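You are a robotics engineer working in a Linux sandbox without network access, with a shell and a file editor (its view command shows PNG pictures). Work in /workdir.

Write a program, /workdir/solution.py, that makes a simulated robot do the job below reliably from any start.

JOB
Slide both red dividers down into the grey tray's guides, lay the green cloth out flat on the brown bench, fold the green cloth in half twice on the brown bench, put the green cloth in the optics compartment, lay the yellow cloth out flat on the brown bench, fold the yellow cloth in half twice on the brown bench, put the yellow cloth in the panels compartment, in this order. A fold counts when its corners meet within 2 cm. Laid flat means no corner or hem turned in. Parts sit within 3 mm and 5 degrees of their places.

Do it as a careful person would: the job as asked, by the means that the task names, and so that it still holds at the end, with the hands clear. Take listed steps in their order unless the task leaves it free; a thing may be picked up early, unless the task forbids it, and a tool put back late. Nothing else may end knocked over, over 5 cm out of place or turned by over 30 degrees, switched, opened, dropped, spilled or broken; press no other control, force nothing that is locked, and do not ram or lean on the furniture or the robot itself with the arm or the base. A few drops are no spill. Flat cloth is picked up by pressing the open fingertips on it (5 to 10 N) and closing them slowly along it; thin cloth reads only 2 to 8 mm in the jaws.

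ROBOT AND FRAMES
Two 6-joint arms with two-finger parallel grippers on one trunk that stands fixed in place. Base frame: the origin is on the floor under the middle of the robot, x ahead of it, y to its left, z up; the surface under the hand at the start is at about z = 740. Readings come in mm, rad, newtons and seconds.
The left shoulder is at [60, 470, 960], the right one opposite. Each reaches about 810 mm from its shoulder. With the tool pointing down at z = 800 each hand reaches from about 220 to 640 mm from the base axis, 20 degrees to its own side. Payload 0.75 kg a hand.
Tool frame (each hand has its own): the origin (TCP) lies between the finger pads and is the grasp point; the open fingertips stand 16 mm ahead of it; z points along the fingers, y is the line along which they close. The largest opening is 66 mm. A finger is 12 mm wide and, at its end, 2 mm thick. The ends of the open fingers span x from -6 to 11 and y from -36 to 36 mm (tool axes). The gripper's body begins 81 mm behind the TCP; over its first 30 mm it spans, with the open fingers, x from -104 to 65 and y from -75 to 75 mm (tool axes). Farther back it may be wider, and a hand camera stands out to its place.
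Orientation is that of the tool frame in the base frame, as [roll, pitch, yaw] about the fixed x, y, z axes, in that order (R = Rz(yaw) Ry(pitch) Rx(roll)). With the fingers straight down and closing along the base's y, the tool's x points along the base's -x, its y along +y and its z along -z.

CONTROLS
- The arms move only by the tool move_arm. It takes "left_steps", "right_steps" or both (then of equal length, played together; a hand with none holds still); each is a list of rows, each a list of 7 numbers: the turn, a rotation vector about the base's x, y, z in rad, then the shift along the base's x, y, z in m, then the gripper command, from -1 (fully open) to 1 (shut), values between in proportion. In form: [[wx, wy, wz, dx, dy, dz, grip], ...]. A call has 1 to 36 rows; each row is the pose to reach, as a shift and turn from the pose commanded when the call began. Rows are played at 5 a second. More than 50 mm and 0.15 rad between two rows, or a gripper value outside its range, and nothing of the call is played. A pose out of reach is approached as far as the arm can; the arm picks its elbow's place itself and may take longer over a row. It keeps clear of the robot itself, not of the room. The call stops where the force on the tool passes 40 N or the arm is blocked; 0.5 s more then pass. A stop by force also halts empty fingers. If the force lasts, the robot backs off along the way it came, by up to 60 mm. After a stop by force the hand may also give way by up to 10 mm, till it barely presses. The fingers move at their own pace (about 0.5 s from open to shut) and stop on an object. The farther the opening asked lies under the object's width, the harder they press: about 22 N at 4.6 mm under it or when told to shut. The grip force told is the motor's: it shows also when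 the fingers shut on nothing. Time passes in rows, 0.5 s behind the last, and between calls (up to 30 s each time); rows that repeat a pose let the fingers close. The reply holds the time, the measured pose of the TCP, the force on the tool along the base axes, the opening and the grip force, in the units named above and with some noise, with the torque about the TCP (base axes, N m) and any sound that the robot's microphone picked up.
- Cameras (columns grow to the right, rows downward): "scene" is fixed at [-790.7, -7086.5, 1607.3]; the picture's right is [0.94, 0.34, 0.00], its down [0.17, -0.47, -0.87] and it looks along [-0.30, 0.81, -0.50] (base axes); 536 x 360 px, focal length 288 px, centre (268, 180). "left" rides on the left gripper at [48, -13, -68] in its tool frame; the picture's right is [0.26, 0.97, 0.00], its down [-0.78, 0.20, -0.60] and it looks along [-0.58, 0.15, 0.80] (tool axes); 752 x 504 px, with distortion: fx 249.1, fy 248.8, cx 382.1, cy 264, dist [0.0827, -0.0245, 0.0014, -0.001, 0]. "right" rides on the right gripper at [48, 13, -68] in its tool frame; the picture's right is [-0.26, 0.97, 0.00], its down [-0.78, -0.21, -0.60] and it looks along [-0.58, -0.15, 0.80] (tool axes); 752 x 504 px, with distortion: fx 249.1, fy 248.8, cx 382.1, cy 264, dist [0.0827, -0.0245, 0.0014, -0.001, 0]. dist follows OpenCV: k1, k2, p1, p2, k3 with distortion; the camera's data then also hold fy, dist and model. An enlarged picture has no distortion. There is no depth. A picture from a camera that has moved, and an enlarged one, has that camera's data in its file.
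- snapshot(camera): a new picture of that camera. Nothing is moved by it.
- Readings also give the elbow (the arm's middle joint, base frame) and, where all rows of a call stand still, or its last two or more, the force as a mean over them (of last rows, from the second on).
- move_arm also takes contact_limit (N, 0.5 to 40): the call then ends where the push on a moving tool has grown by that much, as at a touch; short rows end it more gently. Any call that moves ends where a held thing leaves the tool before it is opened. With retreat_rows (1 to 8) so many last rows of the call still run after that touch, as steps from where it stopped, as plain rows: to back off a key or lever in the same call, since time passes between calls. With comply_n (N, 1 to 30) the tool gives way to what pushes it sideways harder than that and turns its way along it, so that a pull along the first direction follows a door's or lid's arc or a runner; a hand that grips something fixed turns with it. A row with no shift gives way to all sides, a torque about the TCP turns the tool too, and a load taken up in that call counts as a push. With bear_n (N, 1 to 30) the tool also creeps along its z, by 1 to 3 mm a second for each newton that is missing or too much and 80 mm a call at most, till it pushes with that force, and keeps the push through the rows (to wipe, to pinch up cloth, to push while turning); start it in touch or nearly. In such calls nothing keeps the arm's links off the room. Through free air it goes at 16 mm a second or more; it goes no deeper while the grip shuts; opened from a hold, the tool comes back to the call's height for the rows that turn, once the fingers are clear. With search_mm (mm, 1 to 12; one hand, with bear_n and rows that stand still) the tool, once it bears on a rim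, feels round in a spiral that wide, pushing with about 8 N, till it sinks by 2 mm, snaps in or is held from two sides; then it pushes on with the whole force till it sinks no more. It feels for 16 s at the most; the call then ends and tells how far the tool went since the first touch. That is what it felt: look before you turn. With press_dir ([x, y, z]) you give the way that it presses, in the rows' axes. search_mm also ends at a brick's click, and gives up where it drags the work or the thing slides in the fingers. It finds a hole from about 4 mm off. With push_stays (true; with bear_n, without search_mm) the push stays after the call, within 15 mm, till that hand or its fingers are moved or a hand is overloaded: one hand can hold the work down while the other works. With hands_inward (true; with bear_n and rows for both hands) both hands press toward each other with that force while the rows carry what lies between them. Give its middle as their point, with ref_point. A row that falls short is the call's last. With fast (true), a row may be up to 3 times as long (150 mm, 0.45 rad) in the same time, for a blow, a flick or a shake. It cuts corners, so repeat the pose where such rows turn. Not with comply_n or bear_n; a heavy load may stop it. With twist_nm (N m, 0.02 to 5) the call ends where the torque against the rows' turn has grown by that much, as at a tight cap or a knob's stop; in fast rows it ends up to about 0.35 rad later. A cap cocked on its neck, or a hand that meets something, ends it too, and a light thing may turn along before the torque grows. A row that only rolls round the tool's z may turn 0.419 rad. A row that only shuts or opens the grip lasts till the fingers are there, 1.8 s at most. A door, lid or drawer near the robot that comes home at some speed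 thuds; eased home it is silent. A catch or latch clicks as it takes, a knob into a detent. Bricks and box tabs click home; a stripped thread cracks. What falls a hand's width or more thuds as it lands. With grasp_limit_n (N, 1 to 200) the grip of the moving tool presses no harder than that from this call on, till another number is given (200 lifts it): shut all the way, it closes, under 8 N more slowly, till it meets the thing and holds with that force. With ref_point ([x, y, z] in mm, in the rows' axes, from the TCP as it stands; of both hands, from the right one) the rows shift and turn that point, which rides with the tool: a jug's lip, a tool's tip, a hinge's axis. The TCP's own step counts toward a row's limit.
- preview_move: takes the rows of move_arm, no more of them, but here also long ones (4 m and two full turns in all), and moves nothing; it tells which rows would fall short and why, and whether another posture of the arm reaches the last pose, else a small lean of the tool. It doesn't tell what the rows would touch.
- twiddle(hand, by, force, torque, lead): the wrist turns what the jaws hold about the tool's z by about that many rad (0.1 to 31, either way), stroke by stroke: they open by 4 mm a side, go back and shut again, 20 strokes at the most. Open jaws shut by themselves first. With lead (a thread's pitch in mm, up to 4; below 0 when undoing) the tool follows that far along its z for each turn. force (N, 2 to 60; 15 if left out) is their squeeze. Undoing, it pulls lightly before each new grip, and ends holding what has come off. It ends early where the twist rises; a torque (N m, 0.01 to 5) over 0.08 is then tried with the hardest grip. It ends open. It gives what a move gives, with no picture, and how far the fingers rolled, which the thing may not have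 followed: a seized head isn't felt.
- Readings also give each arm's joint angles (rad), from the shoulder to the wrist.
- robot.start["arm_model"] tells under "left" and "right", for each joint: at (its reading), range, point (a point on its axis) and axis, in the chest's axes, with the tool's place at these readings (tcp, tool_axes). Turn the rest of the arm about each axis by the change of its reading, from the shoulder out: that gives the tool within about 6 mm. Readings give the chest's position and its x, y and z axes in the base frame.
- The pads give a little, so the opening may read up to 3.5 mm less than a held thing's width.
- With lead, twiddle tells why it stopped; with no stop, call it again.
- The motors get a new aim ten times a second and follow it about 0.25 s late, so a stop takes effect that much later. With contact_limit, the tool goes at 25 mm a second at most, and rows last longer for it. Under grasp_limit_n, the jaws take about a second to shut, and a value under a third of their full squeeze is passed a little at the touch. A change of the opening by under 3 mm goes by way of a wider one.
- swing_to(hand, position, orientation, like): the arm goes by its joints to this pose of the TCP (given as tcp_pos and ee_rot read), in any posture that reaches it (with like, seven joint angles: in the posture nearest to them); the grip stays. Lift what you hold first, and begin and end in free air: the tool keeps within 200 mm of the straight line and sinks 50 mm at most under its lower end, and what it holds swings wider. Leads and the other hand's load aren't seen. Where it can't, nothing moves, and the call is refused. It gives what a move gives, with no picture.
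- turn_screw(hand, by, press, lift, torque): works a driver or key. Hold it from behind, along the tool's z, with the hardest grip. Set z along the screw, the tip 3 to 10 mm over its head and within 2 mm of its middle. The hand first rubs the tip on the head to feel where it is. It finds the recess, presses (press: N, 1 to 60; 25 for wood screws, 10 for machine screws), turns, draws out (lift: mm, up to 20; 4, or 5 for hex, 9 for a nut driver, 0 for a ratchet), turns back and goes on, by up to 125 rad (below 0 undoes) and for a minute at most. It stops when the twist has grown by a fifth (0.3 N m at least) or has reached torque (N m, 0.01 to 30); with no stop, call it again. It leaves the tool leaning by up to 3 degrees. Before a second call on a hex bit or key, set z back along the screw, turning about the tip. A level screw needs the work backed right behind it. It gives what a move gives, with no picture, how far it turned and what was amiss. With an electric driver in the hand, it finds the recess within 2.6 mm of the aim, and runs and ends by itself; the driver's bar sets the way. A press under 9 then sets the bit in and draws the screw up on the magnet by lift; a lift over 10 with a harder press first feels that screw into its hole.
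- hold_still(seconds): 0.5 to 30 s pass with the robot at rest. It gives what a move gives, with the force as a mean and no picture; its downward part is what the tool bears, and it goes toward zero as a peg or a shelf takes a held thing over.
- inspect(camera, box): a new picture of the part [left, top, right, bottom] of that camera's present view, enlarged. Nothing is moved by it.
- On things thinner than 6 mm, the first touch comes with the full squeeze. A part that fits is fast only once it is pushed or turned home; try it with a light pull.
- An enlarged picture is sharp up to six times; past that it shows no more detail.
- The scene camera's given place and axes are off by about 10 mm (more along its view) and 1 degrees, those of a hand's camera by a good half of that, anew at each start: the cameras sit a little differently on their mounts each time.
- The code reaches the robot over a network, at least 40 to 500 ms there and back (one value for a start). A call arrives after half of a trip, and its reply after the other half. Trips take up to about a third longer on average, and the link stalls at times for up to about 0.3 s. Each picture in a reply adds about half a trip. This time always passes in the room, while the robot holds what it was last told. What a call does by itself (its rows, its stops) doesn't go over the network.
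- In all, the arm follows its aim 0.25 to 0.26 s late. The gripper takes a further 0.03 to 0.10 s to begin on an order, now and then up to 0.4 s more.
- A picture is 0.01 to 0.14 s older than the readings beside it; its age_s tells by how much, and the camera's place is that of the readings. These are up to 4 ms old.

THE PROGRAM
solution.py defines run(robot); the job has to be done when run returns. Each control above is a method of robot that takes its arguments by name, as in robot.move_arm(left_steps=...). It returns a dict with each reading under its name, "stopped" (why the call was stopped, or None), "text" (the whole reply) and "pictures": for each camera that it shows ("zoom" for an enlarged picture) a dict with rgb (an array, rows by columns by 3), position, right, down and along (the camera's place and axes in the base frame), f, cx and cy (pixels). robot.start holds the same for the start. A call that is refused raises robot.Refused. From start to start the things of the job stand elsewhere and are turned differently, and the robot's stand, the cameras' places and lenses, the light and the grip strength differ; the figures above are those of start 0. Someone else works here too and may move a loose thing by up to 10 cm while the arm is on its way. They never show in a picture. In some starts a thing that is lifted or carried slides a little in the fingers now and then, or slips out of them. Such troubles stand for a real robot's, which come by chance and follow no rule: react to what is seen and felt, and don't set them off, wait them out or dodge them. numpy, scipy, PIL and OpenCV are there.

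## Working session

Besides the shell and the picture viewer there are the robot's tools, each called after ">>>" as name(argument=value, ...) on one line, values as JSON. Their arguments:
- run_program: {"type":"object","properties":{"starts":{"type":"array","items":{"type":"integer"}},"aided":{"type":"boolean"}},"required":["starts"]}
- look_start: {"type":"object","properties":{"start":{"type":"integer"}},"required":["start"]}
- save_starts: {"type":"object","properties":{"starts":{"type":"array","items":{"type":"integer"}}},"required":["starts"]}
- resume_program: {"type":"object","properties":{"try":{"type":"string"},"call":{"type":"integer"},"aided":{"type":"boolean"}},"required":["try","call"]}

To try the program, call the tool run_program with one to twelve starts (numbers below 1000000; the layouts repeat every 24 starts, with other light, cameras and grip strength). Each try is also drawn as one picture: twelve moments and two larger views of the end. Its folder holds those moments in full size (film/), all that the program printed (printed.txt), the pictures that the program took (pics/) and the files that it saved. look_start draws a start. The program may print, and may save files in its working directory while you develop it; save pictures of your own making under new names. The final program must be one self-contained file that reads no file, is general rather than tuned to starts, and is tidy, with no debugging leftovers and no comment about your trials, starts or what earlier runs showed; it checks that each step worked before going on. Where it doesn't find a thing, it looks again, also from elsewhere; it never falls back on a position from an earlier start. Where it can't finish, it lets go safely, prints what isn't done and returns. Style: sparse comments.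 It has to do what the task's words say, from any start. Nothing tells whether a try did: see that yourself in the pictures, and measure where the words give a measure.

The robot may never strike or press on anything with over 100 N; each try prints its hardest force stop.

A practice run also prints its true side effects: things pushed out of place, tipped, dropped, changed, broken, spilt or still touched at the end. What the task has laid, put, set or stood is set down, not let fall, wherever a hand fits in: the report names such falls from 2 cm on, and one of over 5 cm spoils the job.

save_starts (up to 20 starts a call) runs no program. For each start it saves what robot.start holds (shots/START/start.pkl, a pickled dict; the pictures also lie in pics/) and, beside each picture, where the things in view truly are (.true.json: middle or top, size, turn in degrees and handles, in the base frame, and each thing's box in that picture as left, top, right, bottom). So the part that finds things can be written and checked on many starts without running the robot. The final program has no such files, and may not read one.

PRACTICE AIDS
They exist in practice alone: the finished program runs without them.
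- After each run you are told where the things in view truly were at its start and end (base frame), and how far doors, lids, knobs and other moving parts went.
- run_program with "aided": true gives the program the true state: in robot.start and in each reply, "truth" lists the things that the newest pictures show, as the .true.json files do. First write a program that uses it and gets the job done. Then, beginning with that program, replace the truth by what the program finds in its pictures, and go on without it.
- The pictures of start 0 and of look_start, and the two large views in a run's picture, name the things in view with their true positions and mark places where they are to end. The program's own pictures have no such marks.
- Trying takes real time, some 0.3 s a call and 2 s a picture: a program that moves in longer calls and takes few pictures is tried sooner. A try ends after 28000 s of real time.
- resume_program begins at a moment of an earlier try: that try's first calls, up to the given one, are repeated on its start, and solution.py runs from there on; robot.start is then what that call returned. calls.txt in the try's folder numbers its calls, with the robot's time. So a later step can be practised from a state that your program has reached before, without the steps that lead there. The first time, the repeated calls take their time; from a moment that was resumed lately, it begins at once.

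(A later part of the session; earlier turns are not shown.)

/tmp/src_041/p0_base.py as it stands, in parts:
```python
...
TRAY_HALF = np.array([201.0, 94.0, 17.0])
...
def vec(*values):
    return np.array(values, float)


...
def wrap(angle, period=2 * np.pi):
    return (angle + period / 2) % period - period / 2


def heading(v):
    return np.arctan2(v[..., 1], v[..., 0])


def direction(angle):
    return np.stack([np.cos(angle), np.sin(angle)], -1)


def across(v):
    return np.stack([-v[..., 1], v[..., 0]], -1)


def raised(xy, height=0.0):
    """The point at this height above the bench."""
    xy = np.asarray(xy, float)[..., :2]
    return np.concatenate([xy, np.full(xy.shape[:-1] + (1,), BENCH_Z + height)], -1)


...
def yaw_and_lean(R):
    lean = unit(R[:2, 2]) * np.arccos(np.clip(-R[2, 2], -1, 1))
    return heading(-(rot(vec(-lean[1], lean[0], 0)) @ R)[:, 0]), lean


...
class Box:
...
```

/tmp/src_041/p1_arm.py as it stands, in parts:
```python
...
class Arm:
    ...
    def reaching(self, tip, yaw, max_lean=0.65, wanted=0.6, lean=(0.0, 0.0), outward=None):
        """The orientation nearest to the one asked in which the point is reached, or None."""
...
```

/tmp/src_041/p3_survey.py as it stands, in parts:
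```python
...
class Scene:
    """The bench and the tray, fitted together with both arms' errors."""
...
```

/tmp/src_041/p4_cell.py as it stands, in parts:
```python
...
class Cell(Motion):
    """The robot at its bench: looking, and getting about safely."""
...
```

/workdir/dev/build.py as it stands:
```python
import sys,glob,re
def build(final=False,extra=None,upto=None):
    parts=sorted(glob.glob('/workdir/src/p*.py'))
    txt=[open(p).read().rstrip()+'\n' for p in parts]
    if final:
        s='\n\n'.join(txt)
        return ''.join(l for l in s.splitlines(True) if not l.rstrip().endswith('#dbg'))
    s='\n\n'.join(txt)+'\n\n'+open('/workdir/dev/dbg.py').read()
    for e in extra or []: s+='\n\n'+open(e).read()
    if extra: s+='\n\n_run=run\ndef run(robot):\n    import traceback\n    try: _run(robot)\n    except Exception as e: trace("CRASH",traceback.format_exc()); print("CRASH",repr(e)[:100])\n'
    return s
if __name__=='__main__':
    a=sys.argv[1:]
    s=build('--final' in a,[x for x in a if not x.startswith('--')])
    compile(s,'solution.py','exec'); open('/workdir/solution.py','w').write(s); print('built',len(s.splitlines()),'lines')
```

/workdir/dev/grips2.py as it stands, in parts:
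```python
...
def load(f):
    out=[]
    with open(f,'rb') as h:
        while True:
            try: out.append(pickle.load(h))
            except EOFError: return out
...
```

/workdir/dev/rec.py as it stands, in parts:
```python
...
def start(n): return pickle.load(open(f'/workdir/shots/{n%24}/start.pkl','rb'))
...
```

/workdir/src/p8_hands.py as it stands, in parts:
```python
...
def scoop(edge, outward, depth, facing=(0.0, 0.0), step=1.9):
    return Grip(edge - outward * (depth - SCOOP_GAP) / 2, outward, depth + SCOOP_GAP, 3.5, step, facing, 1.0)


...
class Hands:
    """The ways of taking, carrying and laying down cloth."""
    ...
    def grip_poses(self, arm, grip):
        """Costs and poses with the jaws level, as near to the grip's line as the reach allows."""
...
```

```bash
cd /workdir; cat src/p5*; cat src/p6*
```

```text
GRIP_INSET = 48.0
GRIP_DEPTH = 22.0


def red_edges(view, others=()):
    """The outline of what is red, but for that of these other dividers."""
    image, masks = view.colours()[0], view.masks()
    points, normals = edge_points(masks["red"], image[..., 0] - 1.25 * image[..., 1], 2)
    outside = points + 4 * normals
    keep = ~sample(view.fingers(3) | masks["green"] | masks["yellow"], outside)
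    edges = view.edges(points[keep], normals[keep])
    for box in others:
        edges = edges.without(box.corners()[box.outline(view.p)], view.p, view.R, 3.5 / norm(box.centre - view.p))
    return edges


def fit_held(box, pose, sights):
    """A divider in the fingers: where it was, unless a slid or turned one explains clearly more."""
    fits = [(1.12, fit_box(box, sights, [1.5, 0.5, 1.2, 0.02, 0.015, 0.008], (0.02, 0.01, 0.005))[0])]
    for angle in (0, 0.12, -0.12, 0.3, -0.3):
        turn = pose[1][:, 1] * angle
        guess = box.moved((rot(turn) - np.eye(3)) @ (box.centre - pose[0] + 10 * pose[1][:, 2]), turn)
        fits.append((1, fit_box(guess, sights, [8, 0.3, 6, 0.01, 0.12, 0.005], (0.12, 0.06, 0.03, 0.015, 0.008, 0.004))[0]))

    def support(fit):
        which = [edges.match(fit.corners()[fit.outline(p)], p, R, 0.006)[1] for edges, p, R in sights]
        return np.sqrt(np.bincount(np.concatenate(which), minlength=1)).sum()

    trace("fit_held", [round(support(fit), 1) for _, fit in fits])  #dbg
    return max(fits, key=lambda fit: fit[0] * support(fit[1]))[1]


def red_share(box, views):
    """The share of the box that shows red, of what no finger hides."""
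    inner = np.array([[x, y, z] for x in np.linspace(-0.93, 0.93, 15) for y in (-0.4, 0.4) for z in (-0.7, 0, 0.7)])
    red = seen = 0
    for view in views:
        pixels = view.project(box.centre + (inner * box.half) @ box.R.T)
        masks = view.masks()
        clear = view.shows(pixels) & ~sample(view.fingers(3) | masks["green"] | masks["yellow"], pixels)
        red, seen = red + sample(masks["red"], pixels)[clear].sum(), seen + clear.sum()
    return red / max(seen, 20)


def stands(box):
    return abs(box.R[2, 2]) > 0.94


def find_dividers(views, bench):
    """The dividers that the views show, standing or lying, as boxes."""
    plan = Plan(bench.centre, np.ptp(bench.corners(), axis=0)[:2] / 2, 3)
    heights = (8, 22, 38, 55)
    red, seen = np.zeros((2, len(heights)) + plan.xy.shape[:2])
    for view in views:
        masks = view.masks()
        clear = ~(view.fingers(3) | masks["green"] | masks["yellow"])
        for i, height in enumerate(heights):
            laid = plan.lookup(view, height)
            red[i] += laid(masks["red"])
            seen[i] += laid(clear)
    filled = (red >= 0.7 * seen) & (red >= 1)
    sights = [(red_edges(view), view.p, view.R) for view in views]
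    standing, flat = np.eye(3), rot(vec(np.pi / 2, 0, 0))
    found = []
    for cases, least in (([(filled[:3].all(0), standing, 22)], 0.88),
                         ([(filled[0], flat, 7), (filled[1], flat, 24), (filled[2], flat, 40),
                           (filled[1:3].all(0), standing, 30), (filled[2:].all(0), standing, 52)], 0.7)):
        boxes = [fit_box(guess, sights, [15, 6, 6, 0.3, 0.1, 0.1], (0.06, 0.03, 0.015, 0.008, 0.005))[0]
                 for footprint, *pose in cases for guess in divider_guesses(plan, footprint, *pose)]
        boxes = [box for box in boxes if red_share(box, views) > 0.8]
        while boxes and len(found) < 2:
            support, share, box = max(((*explained(box, sights), box) for box in boxes), key=lambda fit: fit[0] * fit[1] ** 2)
            trace("candidate", box.centre, box.R[2], support, share)  #dbg
            boxes.remove(box)
            if support > 40 and share > least and all(norm(other.centre - box.centre) > 25 for other in found):
                found.append(box)
                sights = [(edges.without(box.corners()[box.outline(p)], p, R, 0.012), p, R) for edges, p, R in sights]
        if len(found) == 2:
            break
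    trace("dividers", [(b.centre, round(np.degrees(heading(b.R[:, 0])), 1), round(b.R[2, 2], 2)) for b in found])  #dbg
    return found


def divider_guesses(plan, footprint, posture, height):
    for blob in blobs(footprint, 60)[:3]:
        xy = plan.xy[blob]
        for _ in range(2):
            if len(xy) >= 60:
                centre, yaw, reach = longest_strip(xy, 2 * np.abs(posture[1]) @ DIVIDER_HALF)
                for along in (reach[0] + DIVIDER_HALF[0], reach[1] - DIVIDER_HALF[0]):
                    guess = Box(raised(centre + direction(yaw) * along, height), rot_z(yaw) @ posture, DIVIDER_HALF)
                    yield guess
                xy = xy[guess.clearance(xy) > 8]


def explained(box, sights):
    """How many edge points lie right on a box's outline, and their share of those round it."""
    counts = [sum(len(edges.match(box.corners()[box.outline(p)], p, R, tolerance)[0]) for edges, p, R in sights)
              for tolerance in (0.005, 0.04)]
    return counts[0], counts[0] / max(counts[1], 1)


def longest_strip(xy, width):
    """The middle, heading and ends of the strip of this width that holds most of the points."""
    best = (0,)
    for yaw in np.arange(0, np.pi, 0.03):
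        side = np.sort(xy @ across(direction(yaw)))
        counts = np.searchsorted(side, side + width) - np.arange(len(side))
        if counts.max() > best[0]:
            best = counts.max(), yaw, side[counts.argmax()] + width / 2
    _, yaw, side = best
    inside = xy[np.abs(xy @ across(direction(yaw)) - side) <= width / 2 + 0.1]
    along = (inside - inside.mean(0)) @ direction(yaw)
    return inside.mean(0), yaw, (along.min(), along.max())


def cloth_near(views, points, radius=14):
    """Whether most views that show the surroundings of one of these points show cloth there."""
    ring = points[:, None, :2] + radius * direction(np.arange(8) * np.pi / 4)
    cloth = seen = 0
    for view in views:
        pixels, masks = view.project(raised(ring, 6)), view.masks()
        shown = [sample(mask, pixels) & view.shows(pixels) for mask in (masks["green"] | masks["yellow"], masks["wood"])]
        cloth, seen = cloth + shown[0], seen + (shown[0] | shown[1])
    return bool((cloth > 0.75 * seen).any())
CARRY_HEIGHT = 57.0
GUIDE_HEIGHT = 29.0
ROUNDS = 8
# Steps into the guides: shift along, and place and depth of the leading lower edge; roll.
ENTRY = [(0, -4, 5, 0.27), (3.5, -4, 5.5, 0.27), (-3.5, -3.5, 6, 0.27), (0, -2, 6.5, 0.27), (0, 3.5, 9, 0.27),
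         (0, 2, 13, 0.1), (0, 0, 16, 0)]


def in_hand(box, pose):
    return Box((box.centre - pose[0]) @ pose[1], pose[1].T @ box.R, box.half)


def in_world(held, pose):
    return Box(pose[0] + pose[1] @ held.centre, pose[1] @ held.R, held.half)


def hand_for(held, box):
    """The hand's pose that puts the held thing where this box is."""
    R = box.R @ held.R.T
    return box.centre - R @ held.centre, R


def upright(xy, yaw, foot=0.0):
    return Box(raised(xy, foot + DIVIDER_HALF[2]), rot_z(yaw), DIVIDER_HALF)


def ends(box):
    return box.centre + np.outer([1, -1], box.R[:, 0]) * DIVIDER_HALF[0]


def gap_to(box, other):
    return min(norm(ends(box) - ends(other)).max(), norm(ends(box) - ends(other)[::-1]).max())


def in_guides(box, slot, height=2.5):
    """Whether a divider stands in this slot with neither end more than this above its seat."""
    along, aside, above = np.abs(slot.local(ends(box))).max(0)
    return stands(box) and along < DIVIDER_HALF[0] + 7 and aside < 8 and above < height


class DividerWork:
    def __init__(self, cell, views):
        self.cell, self.held = cell, None
        self.take_stock(views)

    def slot(self, side):
        tray = self.cell.scene.tray
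        return upright(tray.centre + side * SLOT_OFFSET * tray.R[:, 0], heading(tray.R[:, 1]), TRAY_FLOOR - BENCH_Z)

    def take_stock(self, views):
        self.views = views
        found = find_dividers(views, self.cell.scene.bench)
        self.loose = [box for box in found if self.cell.scene.tray.clearance(box.centre) > 0]
        self.empty = [1, -1]
        if len(self.loose) < 2:
            self.check_tray()

    def check_tray(self):
        """Looks into the tray from two sides and presses down what stands high in its guides."""
        cell, arm = self.cell, self.cell.right
        for attempt in range(4):
            views = cell.look_into_tray()
            sights = [(red_edges(view), view.p, view.R) for view in views]
            fitted = {side: fit_box(self.slot(side), sights, [1.5, 1.5, 10, 0.02, 0.08, 0.01],
                                    (0.06, 0.03, 0.015, 0.008, 0.004)) for side in (1, -1)}
            fitted = {side: box for side, (box, support) in fitted.items() if support.sum() > 40
                      and red_share(box, views) > 0.65 and in_guides(box, self.slot(side), GUIDE_HEIGHT - 3)}
            trace("in tray", {side: self.slot(side).local(ends(box)) for side, box in fitted.items()}, [(t["centre"], t["tilt"]) for t in truth("divider")])  #dbg
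            [trace_box(view, *fitted.values()) for view in views]  #dbg
            high = [box for side, box in fitted.items() if not in_guides(box, self.slot(side))]
            if not high or attempt == 3:
                break
            for box in high:
                self.press_down(arm, box)
        self.empty = [side for side in (1, -1) if side not in fitted or not in_guides(fitted[side], self.slot(side))]
        self.loose = [box for box in self.loose if cell.scene.tray.clearance(box.centre) > 0] + high
        if len(self.loose) < len(self.empty):
            self.loose += [box for box in find_dividers(views, cell.scene.bench) if cell.scene.tray.clearance(box.centre) <= 0
                           and all(norm(box.centre - other.centre) > 15 for other in fitted.values())]

    def press_down(self, arm, box):
        cell = self.cell
        spot = box.centre + (max(ends(box), key=lambda end: end[2]) - box.centre) * 0.7 + UP * DIVIDER_HALF[2]
        R = tool_rotation(arm.bearing(spot) + wrap(heading(box.R[:, 1]) - arm.bearing(spot), np.pi))
        cell.go({arm: (spot + 12 * UP, R, 0)}, rest=1)
        cell.settle({arm: (spot + 8 * UP, R)})
        cell.move({arm: [(raised(spot, TRAY_FLOOR - BENCH_Z + 2 * DIVIDER_HALF[2] - 12), R)]}, step=4, rest=1)
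        cell.move({arm: [(spot + 30 * UP, R)]}, step=15)

    def run(self):
        for _ in range(ROUNDS):
            try:
                if self.empty:
                    self.advance()
                    if not self.empty:
                        self.check_tray()
                if not self.empty:
                    return
            except Failure as failure:
                trace("FAIL", failure)  #dbg
                self.recover()
        raise Failure("the dividers aren't both in their guides")

    def recover(self):
        for arm in self.cell.arms:
            if self.held and arm.opening == 0 and arm.width > 7:
                box = in_world(self.held, arm.pose)
                if self.cell.scene.tray.clearance(box.centre) > 0 or box.corners()[:, 2].min() > TRAY_FLOOR + GUIDE_HEIGHT + 5:
                    self.cell.move({arm: [(raised(arm.tip, CARRY_HEIGHT + 25), arm.pose[1])]}, step=12)
                    with suppress(Failure):
                        self.set_aside(arm)
        self.held = None
        self.cell.let_go()
        self.take_stock(self.cell.look_round())

    def advance(self):
        """Puts one divider in, or brings it to where the right hand can take it."""
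        cell = self.cell
        for arm in (cell.right, cell.left):
            grips = [(grip[0], box) for box in self.loose if stands(box) for grip in [self.grip(arm, box)] if grip]
            if grips:
                break
        else:
            raise Failure("no divider can be taken")
        self.pick(arm, min(grips, key=lambda option: option[0])[1])
        if arm is cell.right:
            self.insert(arm, self.empty[0])
        else:
            self.set_aside(arm)

    def grip(self, arm, box):
        """Cost, tip and orientation of the plainest way to take a standing divider, or None."""
        axis, options = unit(box.R[:2, 0]), []
        others = [other for other in self.loose if other is not box]
        if self.cell.scene.tray.clearance(box.centre) > -20:
            others.append(self.cell.scene.tray)
        for way in (axis, -axis):
            for inset in (GRIP_INSET, 32, 68, 88, 18):
                tip = box.centre - np.r_[way, 0] * (DIVIDER_HALF[0] - inset) + UP * (DIVIDER_HALF[2] - GRIP_DEPTH)
                fingers = tip[:2] + np.outer([-18, 18], across(way))
                room = min([other.clearance(fingers).min() for other in others] + [30])
                cost = abs(inset - GRIP_INSET) / 80 + max(0, 20 - room) / 8 + 2 * cloth_near(self.views, fingers)
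                options += [(cost + abs(along) + 3 * abs(aside), tip, heading(way), along * way + aside * across(way))
                            for along in np.arange(-3, 4) * 0.15 for aside in np.arange(-3, 4) * 0.1
                            if abs(aside) < 0.25 or arm is self.cell.left]
        for cost, tip, yaw, lean in sorted(options, key=lambda option: option[0]):
            R = tool_rotation(yaw, lean)
            if arm.ease(tip + 70 * UP, R) > 0 and min(arm.ease(tip + h * UP, R, exact=True) for h in (0, 70)) > 0.2:
                return cost, tip, R
        return None

    def others(self):
        return self.loose + [self.slot(side) for side in (1, -1) if side not in self.empty]

    def refit(self, box, view, spread):
        found, support = fit_box(box, [(red_edges(view, self.others()), view.p, view.R)], spread,
                                 (0.12, 0.06, 0.03, 0.015, 0.008, 0.004))
        share = red_share(found, [view])
        trace("refit", box.local(found.centre), np.degrees(rotvec(box.R.T @ found.R)), support, share)  #dbg
        trace_box(view, box, found)  #dbg
        if support.sum() < 30 or share < 0.45:
            raise Failure("the divider isn't where it should be")
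        return found

    def pick(self, arm, box):
        cell = self.cell
        self.loose.remove(box)
        for _ in range(3):
            grip = self.grip(arm, box)
            if grip is None:
                raise Failure("the divider is out of reach")
            _, tip, R = grip
            cell.park(cell.other(arm))
            cell.go({arm: (tip + 50 * UP, R, 44)}, rest=1)
            before, box = box, self.refit(box, cell.snap(arm), [10, 10, 1.5, 0.01, 0.02, 0.1])
            if gap_to(before, box) < 8:
                break
        tip = box.centre + box.R[:, 0] * box.local(tip)[0] + UP * (DIVIDER_HALF[2] - GRIP_DEPTH)
        if not cell.move({arm: [(tip + 30 * UP, R, 34), (tip, R)]}, step=12, rest=1):
            raise Failure("the fingers met something over the divider")
        cell.set_opening({arm: 0}, rows=3)
        trace("grasp", arm.name, arm.width, arm.tip - tip, yaw_and_lean(R)[1], box.local(tip))  #dbg
        if not 7 < arm.width < 16:
            raise Failure("the fingers missed the divider")
        held = in_hand(box, arm.pose)
        side, along = vec(0, np.sign(held.R[1, 1]), 0), unit(held.R[:, 0] * [1, 0, 1])
        self.held = Box(held.centre * [1, 0, 1], np.stack([along, side, np.cross(along, side)], 1), DIVIDER_HALF)
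        lift = max(CARRY_HEIGHT + BENCH_Z - box.corners()[:, 2].min(), 20)
        cell.move({arm: [(tip + lift * UP, R)]}, step=14, rest=1)
        if self.check_hold(arm).corners()[:, 2].min() < BENCH_Z + 20:
            raise Failure("the divider didn't come up")

    def carry(self, arm, boxes, **options):
        return self.cell.move({arm: [hand_for(self.held, box) for box in boxes]}, rest=1, **options)

    def check_hold(self, arm, view=None):
        """Measures how the divider sits in the fingers, and gives its place."""
        if arm.width < 7:
            raise Failure("the divider slipped out")
        view = view or self.cell.snap(arm)
        seen = fit_held(in_world(self.held, arm.pose), arm.pose, [(red_edges(view, self.others()), view.p, view.R)])
        trace_box(view, in_world(self.held, arm.pose), seen)  #dbg
        if red_share(seen, [view]) < 0.45:
            raise Failure("the divider has turned in the fingers")
        self.held = in_hand(seen, arm.pose)
        trace("held", self.held.centre, "world", seen.centre, np.degrees(rotvec(seen.R)), [(t["centre"], t["yaw"], t["tilt"]) for t in truth("divider")])  #dbg
        return seen

    def half_turn(self, arm, place):
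        """No turn or a half turn of the place, whichever the hand takes better."""
        def merit(turn):
            tip, R = hand_for(self.held, place.moved(UP * CARRY_HEIGHT, turn))
            return 6 * min(arm.ease(tip, R), 0.6) - abs(arm.joints(tip - R @ TIP, R)[0][5] - arm.q[5]) / 2

        return max((0 * UP, np.pi * UP), key=merit)

    def insert(self, arm, side):
        cell = self.cell
        turn = self.half_turn(arm, self.slot(side))
        shifts = [0, 3, -3, 0, 5.5, -5.5]
        for _ in range(8):
            self.carry(arm, [self.slot(side).moved(UP * (CARRY_HEIGHT - 4), turn)], step=28)
            view = cell.snap(arm)
            self.check_hold(arm, view)
            if cell.scene.track_tray([view]) < 10 and shifts \
                    and self.enter(arm, self.slot(side).moved(shifts.pop(0) * self.slot(side).R[:, 0], turn)):
                break
        else:
            raise Failure("the divider doesn't go into its guides")
        here = in_world(self.held, arm.pose)
        self.carry(arm, [upright(here.centre, heading(here.R[:, 0]), TRAY_FLOOR - BENCH_Z - 2)], step=5)
        self.release(arm)
        self.empty.remove(side)

    def enter(self, arm, slot):
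        """Dips one lower edge into the guides, slides it up to their ribs and rights the divider."""
        inward = np.sign((arm.shoulder - slot.centre) @ slot.R[:, 1])
        edge = DIVIDER_HALF * [0, inward, -1]

        def place(along, aside, depth, roll):
            R = slot.R @ rot(vec(-inward * roll, 0, 0))
            return Box(slot.centre + slot.R @ (edge + [along, inward * aside, GUIDE_HEIGHT - depth]) - R @ edge, R, slot.half)

        over = place(0, ENTRY[0][1], -6, ENTRY[0][3])
        self.carry(arm, [over.moved(8 * UP), over], step=10, turn=0.08)
        self.cell.settle({arm: hand_for(self.held, over)}, within=1.3, tries=2)
        trace("over", over.local(in_world(self.held, arm.pose).centre))  #dbg
        free = self.carry(arm, [place(*step) for step in ENTRY], step=3.5, turn=0.05)
        trace("entered", slot.local(ends(in_world(self.held, arm.pose))), arm.force)  #dbg
        if free and arm.width > 7 and in_guides(in_world(self.held, arm.pose), slot, GUIDE_HEIGHT - 8):
            return True
        self.cell.move({arm: [(arm.tip + 28 * UP, arm.pose[1])]}, step=10)
        return False

    def release(self, arm):
        self.cell.set_opening({arm: 28}, rows=2)
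        self.cell.move({arm: [(arm.tip + 35 * UP, arm.pose[1]), (arm.tip + 75 * UP, arm.pose[1], 50)]}, step=18, rest=1)
        self.held = None

    def set_aside(self, arm):
        """Stands the held divider on a free place that both hands reach."""
        cell, options = self.cell, []
        for x in range(300, 561, 20):
            for y in range(-120, 121, 20):
                for yaw in np.arange(-3, 3) * np.pi / 3 + np.pi / 2:
                    points = vec(x, y) + np.outer(np.linspace(-90, 90, 7), direction(yaw))
                    room = min([other.clearance(points).min() for other in self.loose + [cell.scene.tray]]
                               + [-cell.scene.bench.clearance(points).max(), 45])
                    far = norm(points[2:5] - cell.right.shoulder[:2]).min()
                    options.append((max(far, 560) - 6 * room + 20 * abs(np.cos(yaw)), yaw, points))
        for _, yaw, points in sorted(options, key=lambda option: option[0]):
            place = upright(points[3], yaw)
            if min(arm.ease(*hand_for(self.held, place.moved(UP * h))) for h in (0, CARRY_HEIGHT)) > 0.3 \
                    and not cloth_near(self.views, points):
                break
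        else:
            raise Failure("there is no place for the divider")
        self.carry(arm, [place.moved(UP * CARRY_HEIGHT)], step=28)
        self.check_hold(arm)
        self.carry(arm, [place.moved(UP * 10)], step=15)
        self.carry(arm, [place.moved(-UP * 2)], step=4)
        self.release(arm)
        self.loose.append(self.refit(place, cell.snap(arm), [3, 3, 4, 0.03, 0.05, 0.03]))
```

View /workdir/start0/pics/000_right.png

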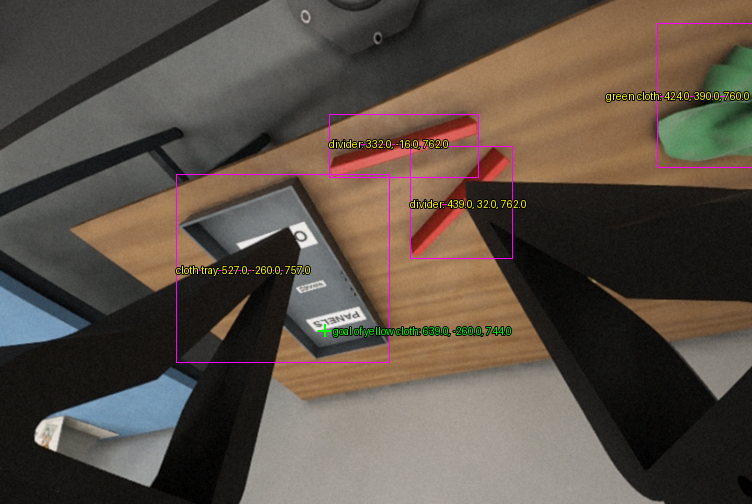

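```bash
cd /workdir; cat shots/4/pics/*right*.true.json | head -c 3500; echo; ls runs/048_start4 | head -30; cat runs/048_start4/out.txt | cut -c1-260 | head -50; cat dev/x19.py dev/x20.py
```

```text
{"time_s": 0.0, "things": [{"name": "divider", "centre": [348.0, -4.0, 762.0], "size": [179.0, 12.0, 44.0], "yaw": 78.0, "tilt": 0, "foot_top_z": [740.0, 784.0], "box": [371, 152, 508, 173]}, {"name": "divider", "centre": [535.0, -49.0, 762.0], "size": [179.0, 12.0, 44.0], "yaw": 160.0, "tilt": 0, "foot_top_z": [740.0, 784.0], "box": [406, 222, 437, 310]}, {"name": "green cloth", "centre": [342.0, 351.0, 758.0], "corners": [[279.0, 324.0, 749.0], [396.0, 279.0, 758.0], [436.0, 407.0, 741.0], [326.0, 432.0, 752.0]], "top_z": 807.0, "own_corners": [[341.0, 342.0, 740.0], [301.0, 293.0, 761.0], [333.0, 328.0, 807.0], [436.0, 407.0, 741.0]], "lies_open": 0.26, "box": [656, 22, 818, 162]}, {"name": "brown bench", "top": [585.0, 0.0, 740.0], "size": [1180.0, 680.0], "yaw": -90.0}, {"name": "optics compartment", "top": [365.0, -310.0, 744.0], "size": [176.0, 166.0], "yaw": -90.0}, {"name": "yellow cloth", "centre": [586.0, 267.0, 756.0], "corners": [[526.0, 355.0, 746.0], [588.0, 141.0, 759.0], [625.0, 147.0, 750.0], [559.0, 380.0, 741.0]], "top_z": 787.0, "own_corners": [[526.0, 355.0, 746.0], [574.0, 286.0, 740.0], [597.0, 140.0, 741.0], [635.0, 279.0, 750.0]], "lies_open": 0.22}, {"name": "panels compartment", "top": [589.0, -310.0, 744.0], "size": [176.0, 166.0], "yaw": -90.0}, {"name": "cloth tray", "centre": [477.0, -310.0, 757.0], "size": [188.0, 402.0, 34.0], "yaw": -90.0, "tilt": 0, "foot_top_z": [740.0, 774.0], "box": [140, 133, 356, 343]}]}
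calls.txt
d_0003_sheet.jpg
d_0021_sheet.jpg
d_0038_sheet.jpg
d_0056_tray.png
film
film.png
out.txt
pics
printed.txt
rec.pkl
solution.py
state.pkl
[513s c3 r2] look green area 0.990 sure 1.00 sides [259. 257. 255. 266.] gaps [2.9 1.4 4.8 2.7] [[517, 141], [259, 122], [283, -135], [537, -125]]
[513s c3 r2]    truth [[256, 122, 1], [518, 138, 1], [537, -126, 1], [276, -126, 6]] 0.97 10.0
[513s c3 r2] RES flat max 375 pairs [249. 261.] open 0.97 top 10.0
[516s c5 r5] shift [ 0.35 -0.11] 0.72
[516s c6 r6] shift [0.87 1.39] 0.47
[525s c11 r14] closed [([2.3, -0.8, 3.2], 1.9), ([6.3, 1.7, 3.0], 0.8)]
[526s c12 r17] took [('r', 1.9, 91, 0.31), ('l', 0.8, -85, 0.16)]
[526s c13 r17] took l[486, 124, 11]w0.8 r[504, -111, 17]w1.9 [[260, 116, 2], [485, 134, 14], [505, -118, 23], [296, -136, 6]] 0.84 30.0
[533s c16 r30] turned l[284, 109, 9]w0.6 r[305, -119, 10]w1.9 [[258, 116, 1], [283, 119, 13], [303, -125, 16], [292, -136, 4]] 0.48 21.0
[541s c21 r37] look green area 0.492 sure 1.00 sides [131. 258. 124. 265.] gaps [3.6 1.2 3.4 7.1] [[392, 133], [262, 115], [296, -141], [420, -130]]
[541s c21 r37]    truth [[257, 115, 1], [271, 117, 7], [292, -132, 17], [292, -137, 3]] 0.49 17.0
[541s c21 r37] RES F1 max 255 pairs [15. 15.] open 0.49 top 17.0
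[545s c23 r40] shift [-0.33  1.29] 0.52
[551s c26 r47] closed [([1.0, 4.3, 1.7], 5.2)]
[553s c27 r51] took [('l', 1.6, 6, 0.12)]
[553s c28 r52] took l[326, 95, 18]w1.6 [[261, 113, 1], [271, 101, 28], [292, -132, 17], [292, -137, 3]] 0.46 28.0
[556s c30 r57] drawn 70 l[316, 173, 18]w1.6 [[248, 178, 1], [258, 173, 21], [288, -74, 16], [288, -79, 3]] 0.48 25.0
[562s c33 r72] turned l[349, -45, 14]w1.6 [[281, -41, 24], [294, -68, 10], [281, -82, 13], [285, -83, 4]] 0.28 29.0
[571s c38 r80] look green area 0.274 sure 1.00 sides [140. 130. 130. 145.] gaps [6.5 1.2 7.3 3.8] [[418, 60], [279, 42], [282, -88], [413, -85]]
[571s c38 r80]    truth [[283, -54, 20], [292, -69, 3], [280, -82, 12], [285, -83, 4]] 0.28 29.0
[571s c38 r80] RES F2 max 33 pairs [ 9. 16.] open 0.28 top 29.0
[574s c40 r82] shift [-0.04  1.75] 0.43
[583s c45 r98] closed [([-4.4, 1.8, 5.3], 9.8)]
[585s c46 r101] took [('r', 8.2, 1, 0.48)]
[585s c47 r102] took r[351, 14, 19]w8.2 [[280, -61, 19], [288, -80, 3], [276, -92, 12], [280, -93, 4]] 0.25 33.0
[594s c50 r123] hanging r[369, -440, 180]w8.2 [[333, -457, 97], [405, -377, 5], [361, -299, 5], [300, -385, 70]] 0.22 201.0
[601s c52 r138] laid r[367, -264, 19]w8.2 [[286, -334, 14], [405, -377, 5], [352, -303, 5], [304, -377, 17]] 0.25 68.0
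[607s c56 r143] RES stow max 128 pairs [48. 74.] open 0.28 top 66.0
[607s c56 r143] END [367, -310] [[285, -334, 13], [405, -378, 5], [352, -303, 5], [304, -378, 17]] 0.28 66.0
DEPTH,OVER,SHARE=23,13,0.5
def run(robot):
    c=resumed(robot,'042_start4'); w=work_on(c,'green',(330,0)); h=w.hands; arm=c.left
    sheet=w.look(190); shot=watch(c,c.right,vec(340,30))
    fl,nl,nr,fr=quadrangle(sheet.outline); outward=unit(nl+fl-nr-fr)
    h.take({arm:scoop(nl+SHARE*(fl-nl),outward,DEPTH)},sheet); trace_cloth(w,'took'); trace_image('took',c.snap(arm).rgb[...,::-1]); shot('took',arm.tip)
    goal=nr+SHARE*(fr-nr)+OVER*outward
    draw=next(d for d in range(0,200,10) if norm(goal+d*outward-arm.shoulder[:2])<590)
    c.move({arm:[(raised(arm.tip[:2]+(draw+10)*outward,20),arm.pose[1])]},step=10,rest=1)
    rel=h.release
    def release(*a):
        shot('turned',goal+(draw+50)*outward); rel(*a)
    h.release=release
    w.turn_over({arm:goal+draw*outward},0.0); shot('released',goal+(draw+50)*outward)
    w.where=goal+(draw+50)*outward; w.look(150); trace('RES F2',spread_of('green'))
def run(robot):
    c=resumed(robot,'042_start4'); w=work_on(c,'green',(330,0)); h=w.hands; arm=c.left
    sheet=w.look(190); fl,nl,nr,fr=quadrangle(sheet.outline); outward=unit(nl+fl-nr-fr)
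    R=tool_rotation(0.); mid=(fl+nl)/2
    for xy in (mid+25*outward,mid-40*outward,mid+25*outward,mid-40*outward):
        c.go({arm:(raised(xy,15),R,0)},rest=1); zs=[]
        for push in (3,7,12):
            c.move({arm:[(raised(xy,2),R)]},step=5,rest=3,push=push); zs.append((round(arm.tip[2]-740,1),round(arm.force[2],1)))
        trace('RES z',I(xy),np.array(zs).tolist()); c.move({arm:[(raised(xy,30),R)]},step=10)
    for arm,edge,out,depth,step in ((c.left,mid,outward,26,4.),(c.right,(fr+nr)/2,-outward,34,4.)):
        sheet=w.look(190); old=c.rest_pose; shot=watch(c,c.other(arm),edge)
        h.take({arm:scoop(edge,out,depth,step=step)},sheet); trace_cloth(w,'took'); trace_image('took',c.snap(arm).rgb[...,::-1])
        c.move({arm:[(raised(arm.tip[:2]-15*out,60),arm.pose[1])]},step=10,rest=1); trace_cloth(w,'up'); trace_image('up',c.snap(arm).rgb[...,::-1])
        c.move({arm:[(raised(edge-13*out,10),arm.pose[1])]},step=10,rest=1); h.release([arm],out); shot('rel',edge); c.rest_pose=old
```

```bash
cd /workdir; cat dev/sol.py; cat dev/grips.py | head -30; cat dev/sum.sh; cat dev/x23.py; cat dev/mont.py
```

```text
import os; os.environ.setdefault('TRACE','/tmp/tr.txt'); open(os.environ['TRACE'],'w').close()
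import build as _b
open('/tmp/_sol.py','w').write(_b.build())
exec(compile(open('/tmp/_sol.py').read(),'/tmp/_sol.py','exec'))
__all__=[k for k in globals() if not k.startswith('__')]
import sys,glob,re,numpy as np
rows=[]
for run in sys.argv[1:]:
  for f in sorted(glob.glob(f'/workdir/runs/{run}_*/out.txt')):
    L=open(f).read().replace('np.float64','').splitlines(); pair=None
    for i,l in enumerate(L):
        if '] pair' in l: pair=eval(l[l.index('[(['):])
        if '] look' in l: pair=None
        if '] closed' in l:
            c=eval(l.split('closed ')[1]); t=next(eval(x.split('took ')[1]) for x in L[i:] if 'took [(' in x)
            if pair: 
                pr=sorted(pair,key=lambda g:-g[0][1])
            for k,(cc,tt) in enumerate(zip(c,t)):
                g=pr[k] if pair and len(c)==2 else ([0,0],0)
                rows.append((tt[1]>0.5,f.split('/')[-2][4:]+' '+l.split()[1],tt[0],g[0],g[1],cc[0],cc[1],tt[1],tt[2],tt[3]))
print(len(rows),sum(not r[0] for r in rows))
for r in rows:
    if not r[0] or r[4]==32: print(*r)
ok=np.array([r[5][2] for r in rows if r[0]]); print('ok z',np.percentile(ok,[5,25,50,75,95]))
for a in 'lr': print(a,sum(r[2]==a for r in rows),sum(r[2]==a and not r[0] for r in rows))
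#!/bin/bash
cd /workdir; for r in runs/$1_*; do echo "== $r $(grep -c 'look green' $r/out.txt) $(grep -c 'look yellow' $r/out.txt) $(tail -n 1 $r/out.txt | cut -d']' -f1)"; grep -E "${2:-RES|FAIL|CRASH|Error|Failure}" $r/out.txt | sed -e 's/np.float64(\([^)]*\))/\1/g' -e 's/ r[0-9]*\]/]/' -e 's/, /,/g' | cut -c1-${3:-150}; done
def now(c):
    c.snap(c.left); t=true_cloth('green'); return t[0]-[0,0,740]
SET={}
def tilt_turn(outward, step, opening):
    return rot((SET['tilt'] if 'tilt' in SET else min(SET['step']/max(opening,1),.3))*np.cross(UP,outward))
def run(robot):
    global HEM_DEPTH, PINCH_PUSH
    c=resumed(robot,'040_start4'); w=work_on(c,'green',(400,0)); h=w.hands; L,R=c.arms
    V=[dict(d=24,tilt=.06),dict(d=36,step=1.),dict(d=24,step=.6),dict(d=30,step=1.),dict(d=44,step=1.2)]
    pinch=h.pinch; tries=[]
    def counted(poses,*a):
        pinch(poses,*a); tries.append(''.join(x.name[0] for x in poses))
    h.pinch=counted
    for k in range(20):
        SET.clear(); SET.update(V[k%5]); HEM_DEPTH=SET['d']; tries.clear()
        sheet=w.look(); fl,nl,nr,fr=quadrangle(sheet.outline); far=sheet.centre[0]<398
        ends=[norm(sheet.outline-p).argmin() for p in ((fr,fl) if far else (nl,nr))]
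        out=unit(fl+fr-nl-nr)*(1 if far else -1)
        try: h.take(dict(zip((R,L) if far else (L,R),hem_grips(sheet,*ends))),sheet)
        except Failure as f: trace('RES',SET,'failed',tries,f); w.put_down(); continue
        edge=dict(zip((L,R),(fl,fr) if far else (nl,nr))); wd=[a.width for a in c.arms]
        c.move({a:[h.held_pose(a,raised(a.tip[:2]+out*((edge[a]-a.tip[:2])@out+4),10),*yaw_and_lean(a.pose[1]),wanted=.3)] for a in c.arms},step=8,rest=1)
        t0=now(c); tips=np.array([a.tip-[0,0,740] for a in c.arms]); held=[norm(t0-p).argmin() for p in tips]
        opp=[min((i for i in range(4) if i not in held),key=lambda i:norm(t0[i]-p)) for p in tips]
        inj=262-(tips-t0[opp])[:,:2]@out
        h.release(c.arms,out); t=now(c)
        trace('RES',SET,'far' if far else 'near',tries,wd,'in jaws',I(inj),'over',I((t[held]-tips)[:,:2]@out),'z',I(t[held,2]),'len',I(norm((t[held]-t[opp])[:,:2])))
import sys,glob,cv2,numpy as np,os
def mont(files,out='/tmp/a.png',cols=3,w=600):
    ims=[]
    for f in files:
        im=cv2.imread(f); h=int(w*504/752)
        k=min(w/im.shape[1],h/im.shape[0]); im=cv2.resize(im,None,fx=k,fy=k,interpolation=cv2.INTER_AREA)
        c=np.zeros((h,w,3),np.uint8); c[:min(h,im.shape[0]),:min(w,im.shape[1])]=im[:h,:w]
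        cv2.putText(c,os.path.basename(f)[:-4],(4,16),0,0.5,(0,0,0),3); cv2.putText(c,os.path.basename(f)[:-4],(4,16),0,0.5,(255,255,255),1); ims.append(c)
    while len(ims)%cols: ims.append(np.zeros_like(ims[0]))
    cv2.imwrite(out,np.vstack([np.hstack(ims[i:i+cols]) for i in range(0,len(ims),cols)]))
if __name__=='__main__':
    cols=int(sys.argv[1]); w=int(sys.argv[2]); mont(sys.argv[3:],cols=cols,w=w)
```

```bash
cd /workdir/dev; cat > t15.py <<'E'
from sol import *
import pickle
class Rb: pass
r=Rb(); r.start=pickle.load(open('/workdir/shots/4/start.pkl','rb'))
c=Cell(r); c.scene=Scene.__new__(Scene); c.scene.tray=Box((477,-510,757),np.eye(3),TRAY_HALF); h=Hands(c)
print(c.left.links)
def best(arm,g):
    o=h.grip_poses(arm,g)
    if not o: return '   -   '
    y,l=yaw_and_lean(o[0][2]); 
    return f"{o[0][0]:.1f}/{int(np.degrees(wrap(y-heading(across(g.jaw)),np.pi)))}/{l@direction(y):.2f}"
for x in (520,540,560):
    print('F1 right hand far edge',x,[(y,best(c.right,scoop(vec(x,y-118),vec(1,0),24,vec(0,1)))) for y in (0,20,40,55,70)])
for x in (325,345,365):
    print('F2 left hand right end',x,[(y,best(c.left,scoop(vec(x,y-131),vec(0,-1),26))) for y in (0,20,40,55,70)])
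for x in (325,345,365):
    print('stow right hand',x,[(y,best(c.right,scoop(vec(x,y),vec(0,-1),26))) for y in (0,20,40,55,70)])
for x,y in ((589,-60),(589,-116),(589,-260),(639,-110),(639,-166),(639,-310),(589,-560),(365,-560),(365,-260)):
    o=[]
    for z in (20,70):
        R=c.right.reaching(raised((x,y),z),0,max_lean=.95,wanted=.3); o.append(None if R is None else yaw_and_lean(R)[1].round(2))
    print(x,y,o)
E
python t15.py
```

```text
[305.88 299.98 199.74]
F1 right hand far edge 520 [(0, '0.4/0/0.15'), (20, '0.6/0/0.30'), (40, '0.8/0/0.45'), (55, '1.0/0/0.60'), (70, '1.7/-15/0.45')]
F1 right hand far edge 540 [(0, '0.6/0/0.30'), (20, '0.8/0/0.45'), (40, '1.7/-15/0.45'), (55, '1.7/-15/0.45'), (70, '1.9/-15/0.60')]
F1 right hand far edge 560 [(0, '1.7/-15/0.45'), (20, '1.7/-15/0.45'), (40, '1.9/-15/0.60'), (55, '2.8/-30/0.60'), (70, '2.8/-30/0.60')]
F2 left hand right end 325 [(0, '   -   '), (20, '2.8/-30/0.60'), (40, '1.9/-15/0.60'), (55, '1.7/-15/0.45'), (70, '0.8/0/0.45')]
F2 left hand right end 345 [(0, '   -   '), (20, '3.1/-29/-0.60'), (40, '2.6/-30/0.45'), (55, '1.7/-15/0.45'), (70, '1.5/-15/0.30')]
F2 left hand right end 365 [(0, '   -   '), (20, '   -   '), (40, '2.8/-30/0.60'), (55, '1.9/-15/0.60'), (70, '1.7/-15/0.45')]
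stow right hand 325 [(0, '0.2/0/0.00'), (20, '0.4/0/0.15'), (40, '0.8/0/0.45'), (55, '1.7/14/-0.30'), (70, '1.9/15/0.60')]
stow right hand 345 [(0, '0.2/0/0.00'), (20, '0.5/0/-0.15'), (40, '1.5/15/0.30'), (55, '1.7/14/0.45'), (70, '2.6/29/0.45')]
stow right hand 365 [(0, '0.4/0/0.15'), (20, '0.6/0/0.30'), (40, '1.7/14/0.45'), (55, '1.9/15/0.60'), (70, '2.8/29/0.60')]
589 -60 [array([0.51, 0.4 ]), array([0.4 , 0.31])]
589 -116 [array([0.33, 0.22]), array([0.25, 0.17])]
589 -260 [array([0.05, 0.02]), array([-0., -0.])]
639 -110 [array([0.59, 0.37]), array([0.51, 0.32])]
639 -166 [array([0.44, 0.23]), array([0.35, 0.19])]
639 -310 [array([0.19, 0.05]), array([0.14, 0.04])]
589 -560 [array([-0.,  0.]), array([-0.,  0.])]
365 -560 [array([-0.,  0.]), array([-0.,  0.])]
365 -260 [array([-0., -0.]), array([-0., -0.])]
```

```bash
cd /workdir; ls runs/048_start4/pics | tr '\n' ' '; python dev/mont.py 2 750 $(ls runs/048_start4/pics/*zoom*.png | sed -n '3,6p')
```

```text
336_zoom.json 336_zoom.png 338_zoom.json 338_zoom.png 339_zoom.json 339_zoom.png 341_right.json 341_right.png 342_left.json 342_left.png 349_left.json 349_left.png 352_left.json 352_left.png 357_zoom.json 357_zoom.png 358_zoom.json 358_zoom.png 360_left.json 360_left.png 365_left.json 365_left.png 367_left.json 367_left.png 370_left.json 370_left.png 375_zoom.json 375_zoom.png 376_zoom.json 376_zoom.png 378_right.json 378_right.png 385_right.json 385_right.png 388_right.json 388_right.png 391_right.json 391_right.png 395_zoom.json 395_zoom.png 
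```

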